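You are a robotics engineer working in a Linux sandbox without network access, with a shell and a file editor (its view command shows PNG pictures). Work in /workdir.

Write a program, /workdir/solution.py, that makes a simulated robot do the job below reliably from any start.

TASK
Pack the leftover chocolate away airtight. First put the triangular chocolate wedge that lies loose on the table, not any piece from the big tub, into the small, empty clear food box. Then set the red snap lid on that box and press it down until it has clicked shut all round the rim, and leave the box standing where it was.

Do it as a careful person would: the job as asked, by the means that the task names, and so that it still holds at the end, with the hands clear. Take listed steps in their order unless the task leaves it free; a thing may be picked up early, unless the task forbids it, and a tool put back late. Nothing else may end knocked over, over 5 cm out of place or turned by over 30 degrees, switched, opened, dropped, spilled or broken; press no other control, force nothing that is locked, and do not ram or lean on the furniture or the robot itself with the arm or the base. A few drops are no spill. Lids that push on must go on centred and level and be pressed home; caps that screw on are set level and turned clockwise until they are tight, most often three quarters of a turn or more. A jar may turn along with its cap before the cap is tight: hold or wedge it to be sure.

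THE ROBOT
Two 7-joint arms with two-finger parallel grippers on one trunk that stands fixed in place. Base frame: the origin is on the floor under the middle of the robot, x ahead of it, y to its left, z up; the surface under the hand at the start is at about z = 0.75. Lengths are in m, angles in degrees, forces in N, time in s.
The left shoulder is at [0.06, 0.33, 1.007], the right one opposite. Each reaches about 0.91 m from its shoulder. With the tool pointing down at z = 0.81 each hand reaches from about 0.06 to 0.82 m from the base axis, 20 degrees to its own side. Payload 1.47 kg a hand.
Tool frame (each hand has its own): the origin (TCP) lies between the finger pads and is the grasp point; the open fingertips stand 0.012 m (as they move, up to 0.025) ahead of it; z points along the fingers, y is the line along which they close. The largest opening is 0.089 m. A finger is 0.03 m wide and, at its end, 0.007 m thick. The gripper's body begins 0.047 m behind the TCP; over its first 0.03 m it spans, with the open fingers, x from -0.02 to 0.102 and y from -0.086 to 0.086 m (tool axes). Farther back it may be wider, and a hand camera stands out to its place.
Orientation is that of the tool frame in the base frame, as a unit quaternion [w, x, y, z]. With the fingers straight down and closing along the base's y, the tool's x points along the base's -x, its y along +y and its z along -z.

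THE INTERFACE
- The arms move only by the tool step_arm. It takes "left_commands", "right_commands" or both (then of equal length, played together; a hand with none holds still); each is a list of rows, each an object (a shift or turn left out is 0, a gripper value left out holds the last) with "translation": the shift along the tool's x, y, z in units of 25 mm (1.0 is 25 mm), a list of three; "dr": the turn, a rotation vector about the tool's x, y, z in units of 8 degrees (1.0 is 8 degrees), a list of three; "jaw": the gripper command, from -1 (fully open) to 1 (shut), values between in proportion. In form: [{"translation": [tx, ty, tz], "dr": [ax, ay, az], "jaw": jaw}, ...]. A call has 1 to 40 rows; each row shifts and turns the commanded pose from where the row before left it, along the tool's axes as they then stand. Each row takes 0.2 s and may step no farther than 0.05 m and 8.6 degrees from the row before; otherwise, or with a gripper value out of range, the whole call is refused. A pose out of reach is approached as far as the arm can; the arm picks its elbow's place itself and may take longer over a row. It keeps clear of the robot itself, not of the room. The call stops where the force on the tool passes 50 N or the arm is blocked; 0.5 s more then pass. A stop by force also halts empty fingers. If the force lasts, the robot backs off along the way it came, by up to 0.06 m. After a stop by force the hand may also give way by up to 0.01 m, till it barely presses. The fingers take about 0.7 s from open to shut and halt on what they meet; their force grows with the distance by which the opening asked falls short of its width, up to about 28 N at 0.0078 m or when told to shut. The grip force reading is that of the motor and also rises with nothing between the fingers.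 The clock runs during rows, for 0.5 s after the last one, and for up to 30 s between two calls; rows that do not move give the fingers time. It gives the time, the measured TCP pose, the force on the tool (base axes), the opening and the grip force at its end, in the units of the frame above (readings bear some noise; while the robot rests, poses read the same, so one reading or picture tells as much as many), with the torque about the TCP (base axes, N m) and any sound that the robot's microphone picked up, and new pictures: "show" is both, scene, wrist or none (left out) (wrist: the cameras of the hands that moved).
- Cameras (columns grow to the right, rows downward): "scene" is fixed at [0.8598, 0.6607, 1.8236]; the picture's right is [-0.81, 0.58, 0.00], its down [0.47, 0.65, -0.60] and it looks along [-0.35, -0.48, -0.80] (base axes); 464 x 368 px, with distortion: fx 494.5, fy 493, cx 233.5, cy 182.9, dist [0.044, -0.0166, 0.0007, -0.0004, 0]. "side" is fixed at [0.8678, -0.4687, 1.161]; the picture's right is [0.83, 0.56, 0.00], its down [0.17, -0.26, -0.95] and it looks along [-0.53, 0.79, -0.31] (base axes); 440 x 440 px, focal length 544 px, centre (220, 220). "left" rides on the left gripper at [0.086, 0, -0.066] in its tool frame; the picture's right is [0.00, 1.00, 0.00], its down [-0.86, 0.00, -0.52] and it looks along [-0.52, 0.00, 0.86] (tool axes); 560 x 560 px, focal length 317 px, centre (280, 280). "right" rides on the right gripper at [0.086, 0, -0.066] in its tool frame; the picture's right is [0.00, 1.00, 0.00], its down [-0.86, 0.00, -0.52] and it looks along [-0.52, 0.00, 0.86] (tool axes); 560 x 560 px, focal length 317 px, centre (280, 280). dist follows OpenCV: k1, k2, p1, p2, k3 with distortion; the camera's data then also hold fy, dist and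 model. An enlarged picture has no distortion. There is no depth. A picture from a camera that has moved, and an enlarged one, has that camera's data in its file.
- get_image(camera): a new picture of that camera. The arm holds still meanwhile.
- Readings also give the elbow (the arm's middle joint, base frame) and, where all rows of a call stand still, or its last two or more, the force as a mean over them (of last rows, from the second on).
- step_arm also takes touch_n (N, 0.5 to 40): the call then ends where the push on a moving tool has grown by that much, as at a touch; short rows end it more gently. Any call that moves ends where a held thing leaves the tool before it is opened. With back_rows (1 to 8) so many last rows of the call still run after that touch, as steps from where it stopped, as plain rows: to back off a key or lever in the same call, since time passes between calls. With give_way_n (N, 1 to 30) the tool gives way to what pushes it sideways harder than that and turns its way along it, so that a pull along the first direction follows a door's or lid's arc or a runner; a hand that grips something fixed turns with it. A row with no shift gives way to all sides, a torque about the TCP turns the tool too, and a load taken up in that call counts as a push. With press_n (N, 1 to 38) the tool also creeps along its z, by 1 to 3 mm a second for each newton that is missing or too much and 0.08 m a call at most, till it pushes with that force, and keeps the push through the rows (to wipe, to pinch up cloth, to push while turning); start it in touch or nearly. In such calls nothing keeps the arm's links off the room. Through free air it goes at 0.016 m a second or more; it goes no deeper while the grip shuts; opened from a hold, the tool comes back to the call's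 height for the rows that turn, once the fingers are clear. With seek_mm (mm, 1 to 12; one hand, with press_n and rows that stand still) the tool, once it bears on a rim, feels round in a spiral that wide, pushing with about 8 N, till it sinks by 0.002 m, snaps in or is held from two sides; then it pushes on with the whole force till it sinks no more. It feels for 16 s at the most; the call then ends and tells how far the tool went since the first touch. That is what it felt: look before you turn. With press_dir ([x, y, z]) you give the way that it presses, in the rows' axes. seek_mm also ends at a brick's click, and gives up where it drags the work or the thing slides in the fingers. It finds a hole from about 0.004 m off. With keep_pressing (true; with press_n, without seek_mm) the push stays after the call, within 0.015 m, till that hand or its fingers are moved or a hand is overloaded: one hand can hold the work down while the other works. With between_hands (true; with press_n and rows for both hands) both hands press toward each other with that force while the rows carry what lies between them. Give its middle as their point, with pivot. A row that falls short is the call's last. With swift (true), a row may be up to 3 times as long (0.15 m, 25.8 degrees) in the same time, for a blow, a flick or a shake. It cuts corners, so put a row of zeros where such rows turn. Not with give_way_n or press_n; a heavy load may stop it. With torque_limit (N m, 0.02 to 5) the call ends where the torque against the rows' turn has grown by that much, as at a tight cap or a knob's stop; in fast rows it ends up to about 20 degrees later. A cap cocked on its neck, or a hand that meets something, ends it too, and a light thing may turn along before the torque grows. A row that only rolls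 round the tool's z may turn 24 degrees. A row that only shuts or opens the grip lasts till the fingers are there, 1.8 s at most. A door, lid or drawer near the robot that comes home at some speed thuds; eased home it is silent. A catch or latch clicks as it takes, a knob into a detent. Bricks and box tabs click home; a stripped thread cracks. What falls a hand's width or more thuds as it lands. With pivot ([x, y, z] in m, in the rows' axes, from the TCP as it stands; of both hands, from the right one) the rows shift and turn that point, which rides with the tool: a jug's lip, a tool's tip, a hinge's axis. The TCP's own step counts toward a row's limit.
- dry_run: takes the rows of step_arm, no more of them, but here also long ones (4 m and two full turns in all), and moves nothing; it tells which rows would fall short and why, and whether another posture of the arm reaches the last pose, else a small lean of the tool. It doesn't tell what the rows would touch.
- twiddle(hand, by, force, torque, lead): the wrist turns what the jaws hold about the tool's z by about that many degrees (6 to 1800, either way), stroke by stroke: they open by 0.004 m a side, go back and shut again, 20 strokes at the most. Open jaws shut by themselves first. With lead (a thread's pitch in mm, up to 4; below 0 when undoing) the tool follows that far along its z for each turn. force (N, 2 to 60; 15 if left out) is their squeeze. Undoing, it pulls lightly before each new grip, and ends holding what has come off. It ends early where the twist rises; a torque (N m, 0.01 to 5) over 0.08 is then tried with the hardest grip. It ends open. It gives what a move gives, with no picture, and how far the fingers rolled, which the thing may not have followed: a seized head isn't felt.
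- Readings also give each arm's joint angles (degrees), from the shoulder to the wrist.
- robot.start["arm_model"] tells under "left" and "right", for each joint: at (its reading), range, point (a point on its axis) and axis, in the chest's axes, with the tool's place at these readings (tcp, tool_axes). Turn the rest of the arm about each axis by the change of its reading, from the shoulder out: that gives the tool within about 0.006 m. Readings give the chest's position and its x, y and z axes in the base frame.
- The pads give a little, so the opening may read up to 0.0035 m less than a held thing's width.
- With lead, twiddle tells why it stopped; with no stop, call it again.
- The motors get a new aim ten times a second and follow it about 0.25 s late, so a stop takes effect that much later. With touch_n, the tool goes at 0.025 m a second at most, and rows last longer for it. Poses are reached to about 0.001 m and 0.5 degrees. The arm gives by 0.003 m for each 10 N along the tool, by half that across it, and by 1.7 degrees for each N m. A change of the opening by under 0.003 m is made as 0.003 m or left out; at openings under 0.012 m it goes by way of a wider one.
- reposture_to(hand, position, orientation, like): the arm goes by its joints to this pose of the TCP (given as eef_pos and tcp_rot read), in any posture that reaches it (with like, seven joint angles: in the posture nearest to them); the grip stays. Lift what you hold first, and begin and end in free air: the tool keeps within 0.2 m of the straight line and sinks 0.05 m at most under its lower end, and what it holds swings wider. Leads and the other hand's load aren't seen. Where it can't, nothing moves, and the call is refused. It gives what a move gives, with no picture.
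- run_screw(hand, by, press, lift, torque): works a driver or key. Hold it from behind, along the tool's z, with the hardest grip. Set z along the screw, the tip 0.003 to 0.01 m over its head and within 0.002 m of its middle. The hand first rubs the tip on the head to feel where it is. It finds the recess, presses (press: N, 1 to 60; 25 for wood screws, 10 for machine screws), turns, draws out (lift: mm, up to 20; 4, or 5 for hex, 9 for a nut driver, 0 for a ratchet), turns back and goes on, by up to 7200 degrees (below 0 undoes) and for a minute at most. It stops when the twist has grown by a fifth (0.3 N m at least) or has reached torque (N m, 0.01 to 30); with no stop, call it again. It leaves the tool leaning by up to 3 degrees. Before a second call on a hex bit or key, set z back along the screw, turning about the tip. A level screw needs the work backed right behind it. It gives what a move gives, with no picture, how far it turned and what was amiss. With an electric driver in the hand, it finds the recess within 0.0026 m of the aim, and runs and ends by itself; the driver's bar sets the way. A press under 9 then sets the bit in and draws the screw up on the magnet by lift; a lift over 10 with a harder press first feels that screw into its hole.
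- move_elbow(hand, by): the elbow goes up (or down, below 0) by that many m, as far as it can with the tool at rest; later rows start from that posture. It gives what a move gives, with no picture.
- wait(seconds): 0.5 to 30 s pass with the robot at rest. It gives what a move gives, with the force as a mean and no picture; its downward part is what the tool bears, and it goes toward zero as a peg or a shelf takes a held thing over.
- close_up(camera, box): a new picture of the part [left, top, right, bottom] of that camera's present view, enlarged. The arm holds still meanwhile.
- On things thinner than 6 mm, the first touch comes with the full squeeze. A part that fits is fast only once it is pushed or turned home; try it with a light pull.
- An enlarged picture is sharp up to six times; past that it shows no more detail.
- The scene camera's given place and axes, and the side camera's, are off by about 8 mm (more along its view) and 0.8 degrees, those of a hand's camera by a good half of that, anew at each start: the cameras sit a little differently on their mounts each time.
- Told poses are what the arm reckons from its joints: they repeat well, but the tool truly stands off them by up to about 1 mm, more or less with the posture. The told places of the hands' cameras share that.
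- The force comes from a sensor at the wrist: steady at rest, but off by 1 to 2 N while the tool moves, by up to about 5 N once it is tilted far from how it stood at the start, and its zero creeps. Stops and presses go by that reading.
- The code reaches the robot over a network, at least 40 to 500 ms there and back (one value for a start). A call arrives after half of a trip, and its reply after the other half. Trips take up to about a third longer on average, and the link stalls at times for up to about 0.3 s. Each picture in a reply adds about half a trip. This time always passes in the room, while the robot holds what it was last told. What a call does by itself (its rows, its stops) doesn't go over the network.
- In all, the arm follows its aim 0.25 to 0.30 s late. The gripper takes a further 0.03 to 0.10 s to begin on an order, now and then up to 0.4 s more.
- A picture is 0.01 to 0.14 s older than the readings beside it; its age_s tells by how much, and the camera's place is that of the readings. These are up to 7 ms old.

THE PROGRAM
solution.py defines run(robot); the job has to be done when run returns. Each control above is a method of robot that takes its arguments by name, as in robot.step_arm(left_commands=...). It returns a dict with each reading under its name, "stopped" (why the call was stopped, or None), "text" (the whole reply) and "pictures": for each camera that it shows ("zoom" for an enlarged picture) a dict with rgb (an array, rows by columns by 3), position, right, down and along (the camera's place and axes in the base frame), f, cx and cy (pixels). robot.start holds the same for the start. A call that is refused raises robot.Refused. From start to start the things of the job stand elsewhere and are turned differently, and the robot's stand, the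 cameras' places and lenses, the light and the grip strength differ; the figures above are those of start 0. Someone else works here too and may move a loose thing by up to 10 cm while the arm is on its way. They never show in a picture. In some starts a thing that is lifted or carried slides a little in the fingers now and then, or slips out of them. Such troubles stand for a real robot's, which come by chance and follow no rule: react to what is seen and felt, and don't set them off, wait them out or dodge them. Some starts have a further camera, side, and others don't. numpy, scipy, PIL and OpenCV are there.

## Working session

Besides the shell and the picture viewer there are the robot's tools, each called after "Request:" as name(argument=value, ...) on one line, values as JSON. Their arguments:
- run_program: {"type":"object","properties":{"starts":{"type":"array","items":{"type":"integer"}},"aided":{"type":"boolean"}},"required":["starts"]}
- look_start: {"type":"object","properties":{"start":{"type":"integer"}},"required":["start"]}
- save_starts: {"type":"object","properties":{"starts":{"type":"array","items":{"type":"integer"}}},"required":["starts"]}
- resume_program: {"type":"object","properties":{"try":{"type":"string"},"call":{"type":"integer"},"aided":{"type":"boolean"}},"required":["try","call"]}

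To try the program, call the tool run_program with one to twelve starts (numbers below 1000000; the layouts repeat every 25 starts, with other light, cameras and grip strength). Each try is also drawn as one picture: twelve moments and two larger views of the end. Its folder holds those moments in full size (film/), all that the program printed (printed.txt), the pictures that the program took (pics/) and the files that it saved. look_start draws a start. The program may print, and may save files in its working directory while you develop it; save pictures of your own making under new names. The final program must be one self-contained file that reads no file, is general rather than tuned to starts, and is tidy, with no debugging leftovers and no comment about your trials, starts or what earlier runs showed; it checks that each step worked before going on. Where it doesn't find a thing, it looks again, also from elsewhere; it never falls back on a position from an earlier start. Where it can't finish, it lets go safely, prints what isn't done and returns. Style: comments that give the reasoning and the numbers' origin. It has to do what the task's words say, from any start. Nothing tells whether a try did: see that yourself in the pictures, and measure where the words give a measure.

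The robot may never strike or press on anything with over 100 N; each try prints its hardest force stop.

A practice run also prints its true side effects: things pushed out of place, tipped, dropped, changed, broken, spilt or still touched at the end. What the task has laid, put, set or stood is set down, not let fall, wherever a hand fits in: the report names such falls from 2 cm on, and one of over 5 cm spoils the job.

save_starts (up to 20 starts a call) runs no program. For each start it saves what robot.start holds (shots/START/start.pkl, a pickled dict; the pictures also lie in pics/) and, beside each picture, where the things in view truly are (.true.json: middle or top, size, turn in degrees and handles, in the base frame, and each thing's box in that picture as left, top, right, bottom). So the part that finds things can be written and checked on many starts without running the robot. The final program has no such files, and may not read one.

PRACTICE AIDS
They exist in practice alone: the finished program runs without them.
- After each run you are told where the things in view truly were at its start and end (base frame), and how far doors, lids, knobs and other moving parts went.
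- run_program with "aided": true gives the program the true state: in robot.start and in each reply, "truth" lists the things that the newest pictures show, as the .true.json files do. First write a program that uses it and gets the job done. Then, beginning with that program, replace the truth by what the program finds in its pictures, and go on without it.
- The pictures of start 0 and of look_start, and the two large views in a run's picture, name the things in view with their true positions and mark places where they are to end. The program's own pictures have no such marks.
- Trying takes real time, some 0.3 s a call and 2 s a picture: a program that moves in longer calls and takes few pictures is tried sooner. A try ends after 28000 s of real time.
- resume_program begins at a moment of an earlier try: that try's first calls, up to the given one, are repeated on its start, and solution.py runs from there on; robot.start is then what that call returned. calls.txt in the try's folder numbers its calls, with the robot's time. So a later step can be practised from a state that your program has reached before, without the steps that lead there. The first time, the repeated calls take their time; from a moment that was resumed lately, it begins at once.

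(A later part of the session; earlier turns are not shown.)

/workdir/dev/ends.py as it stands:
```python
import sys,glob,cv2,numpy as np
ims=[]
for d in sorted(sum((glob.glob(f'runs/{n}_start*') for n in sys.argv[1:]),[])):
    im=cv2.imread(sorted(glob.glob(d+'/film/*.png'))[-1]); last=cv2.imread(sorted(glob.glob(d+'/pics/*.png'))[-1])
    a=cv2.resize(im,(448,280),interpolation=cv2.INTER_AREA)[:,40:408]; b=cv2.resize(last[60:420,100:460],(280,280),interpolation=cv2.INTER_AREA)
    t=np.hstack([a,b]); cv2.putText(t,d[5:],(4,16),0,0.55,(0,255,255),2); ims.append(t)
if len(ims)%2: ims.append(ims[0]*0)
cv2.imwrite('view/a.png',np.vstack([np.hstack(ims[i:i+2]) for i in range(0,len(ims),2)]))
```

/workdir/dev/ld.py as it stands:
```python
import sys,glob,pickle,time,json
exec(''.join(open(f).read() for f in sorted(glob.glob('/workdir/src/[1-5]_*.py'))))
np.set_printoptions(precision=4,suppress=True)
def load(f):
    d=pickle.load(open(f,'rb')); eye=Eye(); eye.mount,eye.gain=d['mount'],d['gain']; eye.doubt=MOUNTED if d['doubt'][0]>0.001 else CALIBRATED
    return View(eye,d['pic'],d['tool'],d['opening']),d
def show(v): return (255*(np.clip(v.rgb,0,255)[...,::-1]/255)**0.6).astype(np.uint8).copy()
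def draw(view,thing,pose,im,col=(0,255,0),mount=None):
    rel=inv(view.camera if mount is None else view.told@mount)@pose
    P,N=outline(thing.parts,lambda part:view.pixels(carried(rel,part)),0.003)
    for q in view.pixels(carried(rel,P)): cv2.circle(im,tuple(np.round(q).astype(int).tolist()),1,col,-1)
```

Request:
run_program(starts=[3024,3025,3026,3027,3028,3029,3030,3031,3032])

```text
start 3024: the program ran to its end; ended at 279 s after 139 calls; force stops 0; side effects: none; picture: runs/097_start3024/film.png
truly, at the start (base frame, m): chocolate wedge middle [0.713, 0.294, 0.761], turned -175.0 degrees; food box middle [0.586, 0.129, 0.78], turned -148.0 degrees; lid middle [0.65, -0.093, 0.768], turned -90.0 degrees
truly, at the end (base frame, m): chocolate wedge middle [0.594, 0.134, 0.765], turned 106.0 degrees; food box middle [0.589, 0.127, 0.78], turned -149.0 degrees
Setback: the lid slipped out of the fingers.
Setback: the lid slipped out of the fingers.
Setback: the lid slipped out of the fingers.
Setback: the lid slipped out of the fingers.
Done: the wedge is in the box and the lid has clicked shut.

start 3025: the program ran to its end; ended at 380 s after 176 calls; force stops 0; side effects: none; picture: runs/097_start3025/film.png
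truly, at the start (base frame, m): chocolate wedge middle [0.698, 0.156, 0.761], turned 20.0 degrees; food box middle [0.519, 0.143, 0.78], turned -170.0 degrees; lid middle [0.6, -0.023, 0.768], turned -90.0 degrees
truly, at the end (base frame, m): chocolate wedge middle [0.529, 0.145, 0.765], turned 84.0 degrees; food box middle [0.522, 0.14, 0.78], turned -171.0 degrees
truly, parts that move: gas knob turns from 0 (shut) to 170 (open) degrees: 0 at the start, 0 to 0 on the way, 0 at the end; cartridge lever slides from 0 (shut) to 34 (open) mm: 34 at the start, 34 to 34 on the way, 34 at the end; kitchen scale tare button slides from 0 (shut) to 2 (open) mm: -0 at the start, -0 to -0 on the way, -0 at the end
Setback: the lid slipped out of the fingers.
Setback: the lid slipped out of the fingers.
Setback: the left hand was stopped: stopped in row 1 (left hand): the held thing left the tool; the commanded pose is now the measured one.
Setback: the lid slipped out of the fingers.
Setback: the lid slipped out of the fingers.
Done: the wedge is in the box and the lid has clicked shut.

start 3026: the program ran to its end; ended at 193 s after 103 calls; force stops 0; side effects: none; picture: runs/097_start3026/film.png
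truly, at the start (base frame, m): chocolate wedge middle [0.627, 0.454, 0.761], turned -30.0 degrees; food box middle [0.594, 0.235, 0.78], turned 159.0 degrees; lid middle [0.6, -0.104, 0.768], turned -90.0 degrees
truly, at the end (base frame, m): chocolate wedge middle [0.609, 0.238, 0.765], turned 54.0 degrees; food box middle [0.598, 0.235, 0.78], turned 159.0 degrees; lid middle [0.598, 0.235, 0.809], turned -21.0 degrees
truly, parts that move: gas knob turns from 0 (shut) to 170 (open) degrees: 0 at the start, 0 to 0 on the way, 0 at the end
Setback: the lid slipped out of the fingers.
Done: the wedge is in the box and the lid has clicked shut.

start 3027: the program ran to its end; ended at 211 s after 99 calls; force stops 0; side effects: none; picture: runs/097_start3027/film.png
truly, at the start (base frame, m): chocolate wedge middle [0.568, 0.103, 0.761], turned 140.0 degrees; food box middle [0.699, 0.049, 0.78], turned 118.0 degrees
truly, at the end (base frame, m): chocolate wedge middle [0.696, 0.055, 0.765], turned -171.0 degrees; food box middle [0.705, 0.049, 0.78], turned 115.0 degrees
truly, parts that move: cartridge lever slides from 0 (shut) to 34 (open) mm: 34 at the start, 34 to 34 on the way, 34 at the end; kitchen scale tare button slides from 0 (shut) to 2 (open) mm: -0 at the start, -0 to -0 on the way, -0 at the end
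Done: the wedge is in the box and the lid has clicked shut.

start 3028: the program ran to its end; ended at 208 s after 94 calls; force stops 0; side effects: none; picture: runs/097_start3028/film.png
truly, at the start (base frame, m): chocolate wedge middle [0.715, 0.282, 0.761], turned 116.0 degrees; food box middle [0.707, -0.056, 0.78], turned -82.0 degrees; lid middle [0.544, -0.2, 0.768], turned -90.0 degrees
truly, at the end (base frame, m): chocolate wedge middle [0.706, -0.044, 0.765], turned 174.0 degrees; food box middle [0.71, -0.056, 0.78], turned -82.0 degrees
truly, parts that move: cartridge lever slides from 0 (shut) to 34 (open) mm: 34 at the start, 34 to 34 on the way, 34 at the end; gas knob turns from 0 (shut) to 170 (open) degrees: 0 at the start, 0 to 0 on the way, 0 at the end; cartridge cover turns from 0 (shut) to 100 (open) degrees: -0 at the start, -0 to -0 on the way, -0 at the end
Done: the wedge is in the box and the lid has clicked shut.

start 3029: the program ran to its end; ended at 180 s after 96 calls; force stops 0; side effects: none; picture: runs/097_start3029/film.png
truly, at the start (base frame, m): chocolate wedge middle [0.661, 0.259, 0.761], turned 143.0 degrees; food box middle [0.517, 0.192, 0.78], turned -81.0 degrees; lid middle [0.6, -0.086, 0.768], turned -90.0 degrees
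truly, at the end (base frame, m): chocolate wedge middle [0.516, 0.198, 0.765], turned 173.0 degrees; food box middle [0.521, 0.191, 0.78], turned -81.0 degrees; lid middle [0.521, 0.191, 0.809], turned -81.0 degrees
truly, parts that move: gas knob turns from 0 (shut) to 170 (open) degrees: 0 at the start, 0 to 0 on the way, 0 at the end; cartridge lever slides from 0 (shut) to 34 (open) mm: 34 at the start, 34 to 34 on the way, 34 at the end; cartridge cover turns from 0 (shut) to 100 (open) degrees: -0 at the start, -0 to -0 on the way, -0 at the end
Setback: the lid slipped out of the fingers.
Setback: the lid slipped out of the fingers.
Done: the wedge is in the box and the lid has clicked shut.

start 3030: the program ran to its end; ended at 171 s after 89 calls; force stops 0; side effects: none; picture: runs/097_start3030/film.png
truly, at the start (base frame, m): chocolate wedge middle [0.697, 0.175, 0.761], turned 101.0 degrees; food box middle [0.516, 0.154, 0.78], turned -151.0 degrees; lid middle [0.6, -0.037, 0.768], turned -90.0 degrees
truly, at the end (base frame, m): chocolate wedge middle [0.524, 0.161, 0.765], turned 102.0 degrees; food box middle [0.518, 0.153, 0.78], turned -152.0 degrees
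Done: the wedge is in the box and the lid has clicked shut.

start 3031: the program ran to its end; ended at 191 s after 94 calls; force stops 0; side effects: none; picture: runs/097_start3031/film.png
truly, at the start (base frame, m): chocolate wedge middle [0.666, 0.241, 0.761], turned 172.0 degrees; food box middle [0.553, 0.087, 0.78], turned 171.0 degrees; lid middle [0.55, -0.174, 0.768], turned -90.0 degrees
truly, at the end (base frame, m): chocolate wedge middle [0.544, 0.084, 0.765], turned -124.0 degrees; food box middle [0.555, 0.09, 0.78], turned 171.0 degrees; kitchen scale tare button middle [0.689, -0.545, 0.769], slid to -0.0 (shut 0.0, open 0.002)
truly, parts that move: kitchen scale tare button slides from 0 (shut) to 2 (open) mm: -0 at the start, -0 to -0 on the way, -0 at the end; cartridge lever slides from 0 (shut) to 34 (open) mm: 34 at the start, 34 to 34 on the way, 34 at the end; gas knob turns from 0 (shut) to 170 (open) degrees: 0 at the start, 0 to 0 on the way, 0 at the end; cartridge cover turns from 0 (shut) to 100 (open) degrees: -0 at the start, -0 to -0 on the way, -0 at the end
Done: the wedge is in the box and the lid has clicked shut.

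start 3032: the program ran to its end; ended at 224 s after 106 calls; force stops 0; side effects: none; picture: runs/097_start3032/film.png
truly, at the start (base frame, m): chocolate wedge middle [0.677, 0.218, 0.761], turned -1.0 degrees; food box middle [0.524, 0.045, 0.78], turned 93.0 degrees; lid middle [0.495, -0.2, 0.768], turned -90.0 degrees
truly, at the end (base frame, m): chocolate wedge middle [0.536, 0.037, 0.765], turned -10.0 degrees; food box middle [0.527, 0.046, 0.78], turned 95.0 degrees
Done: the wedge is in the box and the lid has clicked shut.
```

```bash
cd /workdir && export OMP_NUM_THREADS=1 OPENBLAS_NUM_THREADS=1 && timeout 550 python dev/tdrop.py 095 096 097; python dev/ends.py 097
```

```text
095_start3008 ll drop 0.92  close 0.82 0.98
095_start3009 rl drop 2.65  close 0.78 1.45
095_start3010 ll drop 1.46  close 0.72 1.13
095_start3011 ll drop 1.18  close 0.80 0.87
095_start3012 rr drop 0.99  close 1.21 1.13
095_start3013 ll drop 1.07  close 1.14 0.86
095_start3014 rr drop 0.89  close 1.04 1.53
095_start3015 ll drop 1.42  close 1.34 1.12
096_start3016 ll drop 1.37  close 1.04 1.52
096_start3017 ll drop 1.16  close 1.01 1.50
096_start3018 ll drop 1.28  close 1.04 1.28
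096_start3019 rr drop 0.90  close 1.16 1.36
096_start3020 rr drop 1.09  close 1.30 1.12
096_start3021 ll drop 1.40  close 0.64 0.93
096_start3022 ll drop 1.52  close 0.77 1.17
096_start3023 rr drop 1.43  close 1.07 1.17
097_start3024 ll drop 0.85  close 1.10 0.92
097_start3025 ll drop 0.97  close 0.79 1.84
097_start3026 ll drop 1.14  close 0.77 1.58
097_start3027 rl drop 0.94  close 1.13 2.35
097_start3028 rr drop 1.36  close 1.61 1.25
097_start3029 ll drop 1.22  close 1.84 0.96
097_start3030 ll drop 1.03  close 0.74 1.63
097_start3031 rr drop 0.93  close 1.35 1.26
097_start3032 rr drop 0.79  close 0.99 1.10
```

View /workdir/view/a.png

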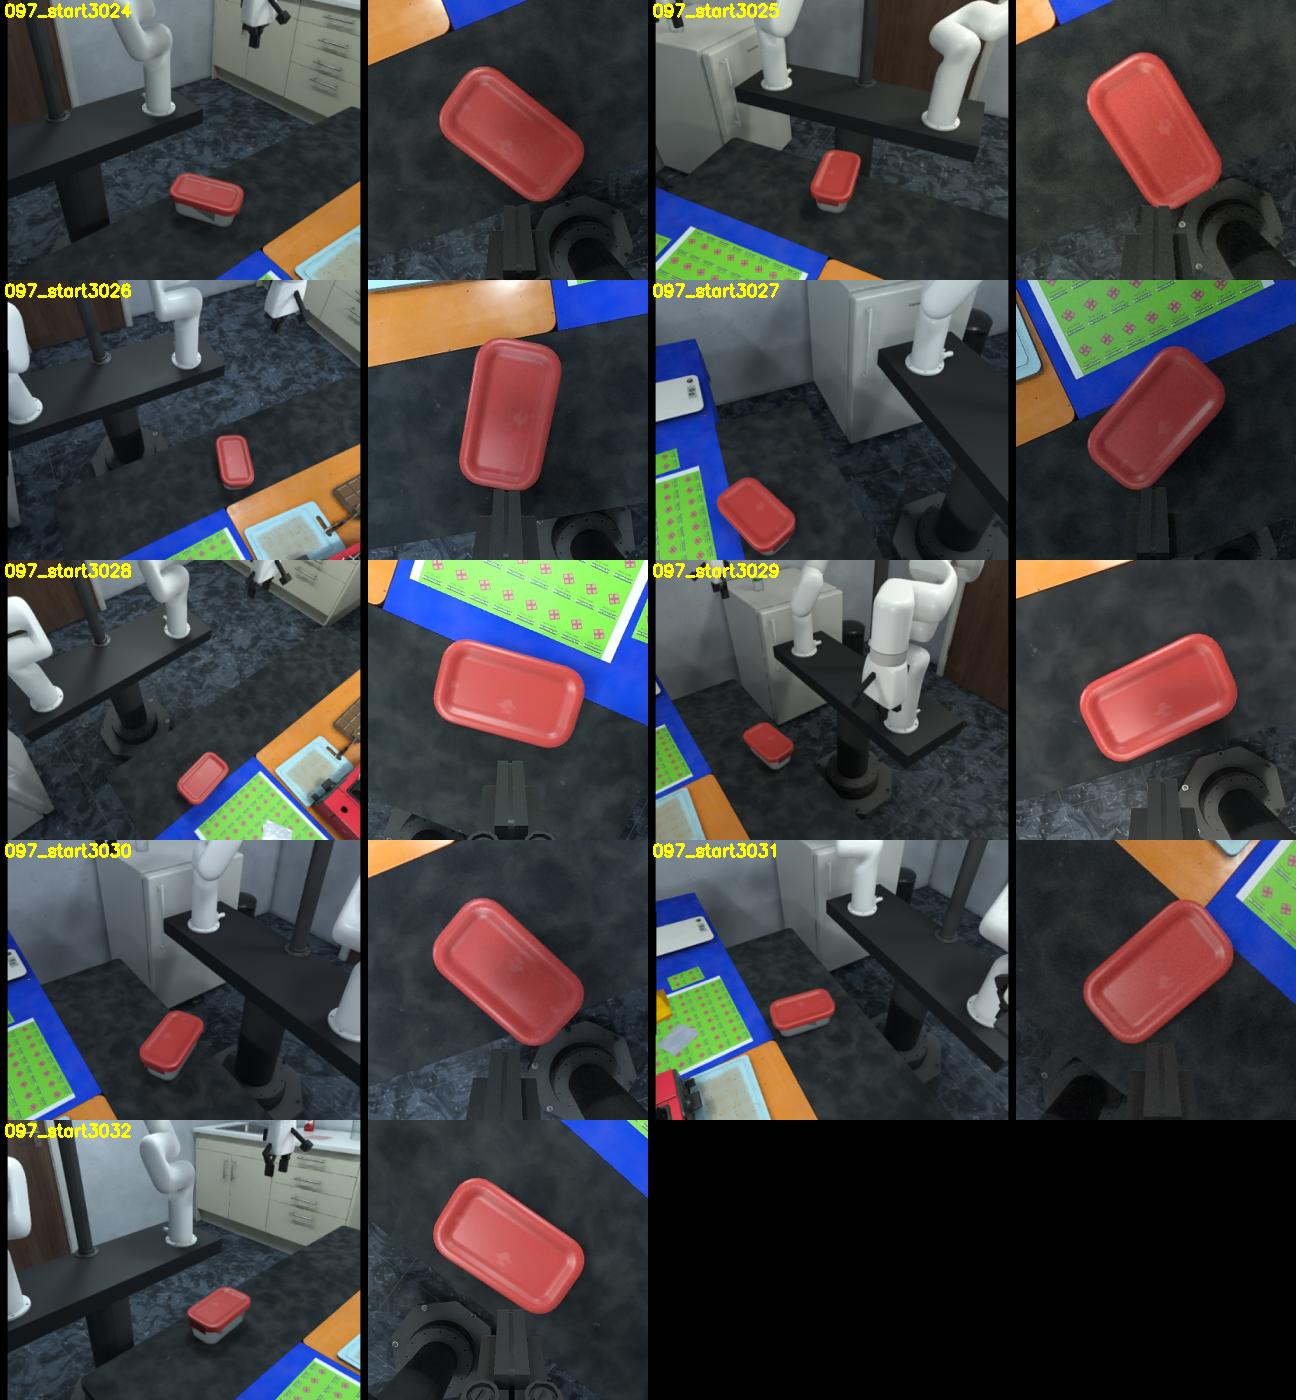

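View /workdir/runs/097_start3025/film.png

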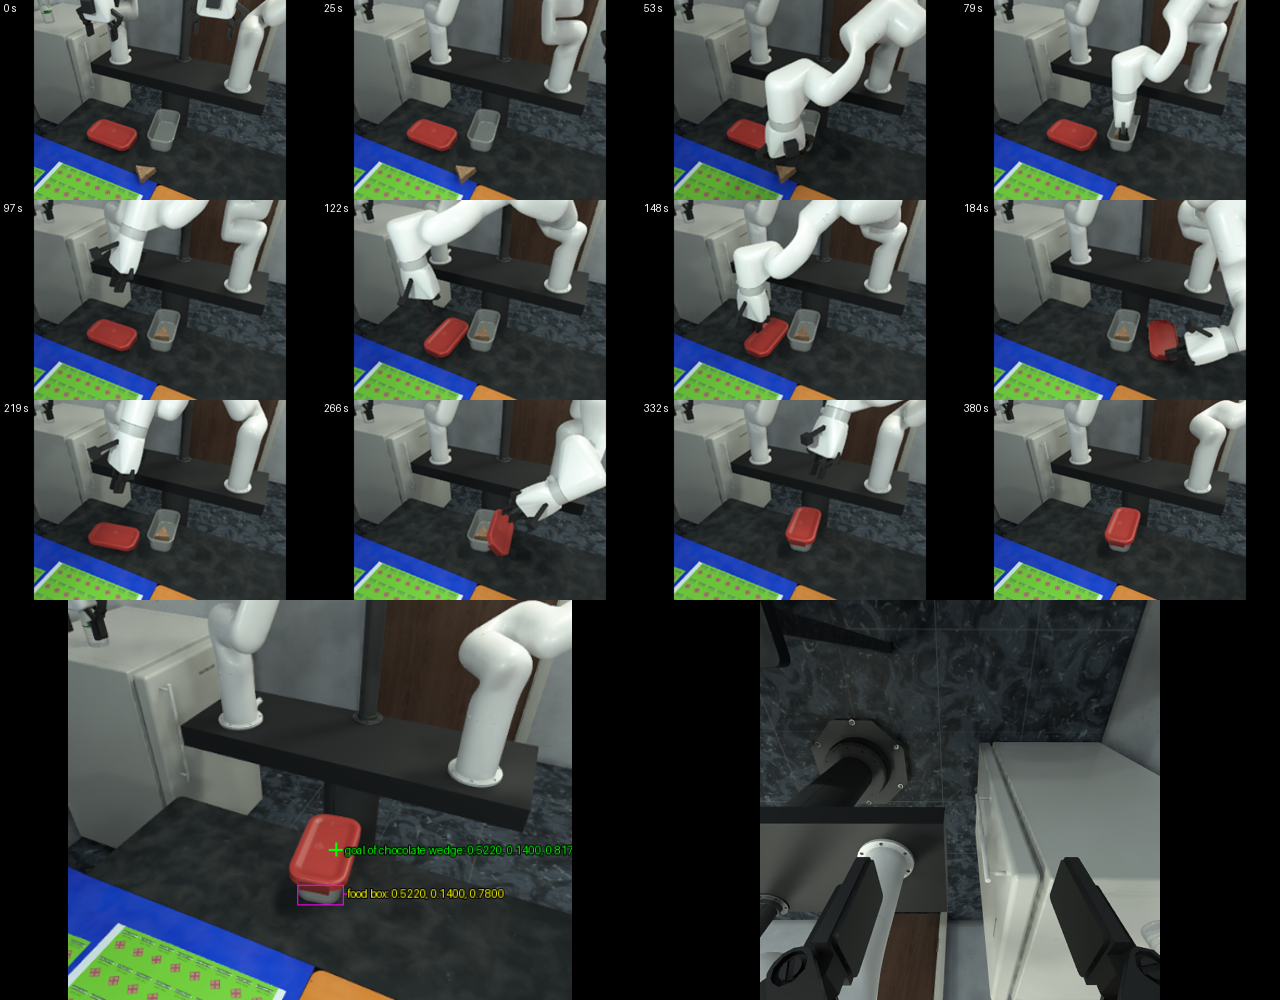

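```bash
cd /workdir && cmp solution.py final_095.py && echo same && wc -l solution.py && python3 -m py_compile solution.py && echo compiles && grep -nE "open\(|pickle|imwrite|imread|np\.load|np\.save|truth|TODO|debug" solution.py; grep -niE "#.*\b(trial|tries|earlier run|start [0-9]+|practice)\b" solution.py; echo checked
```

```text
same
1443 solution.py
compiles
checked
```

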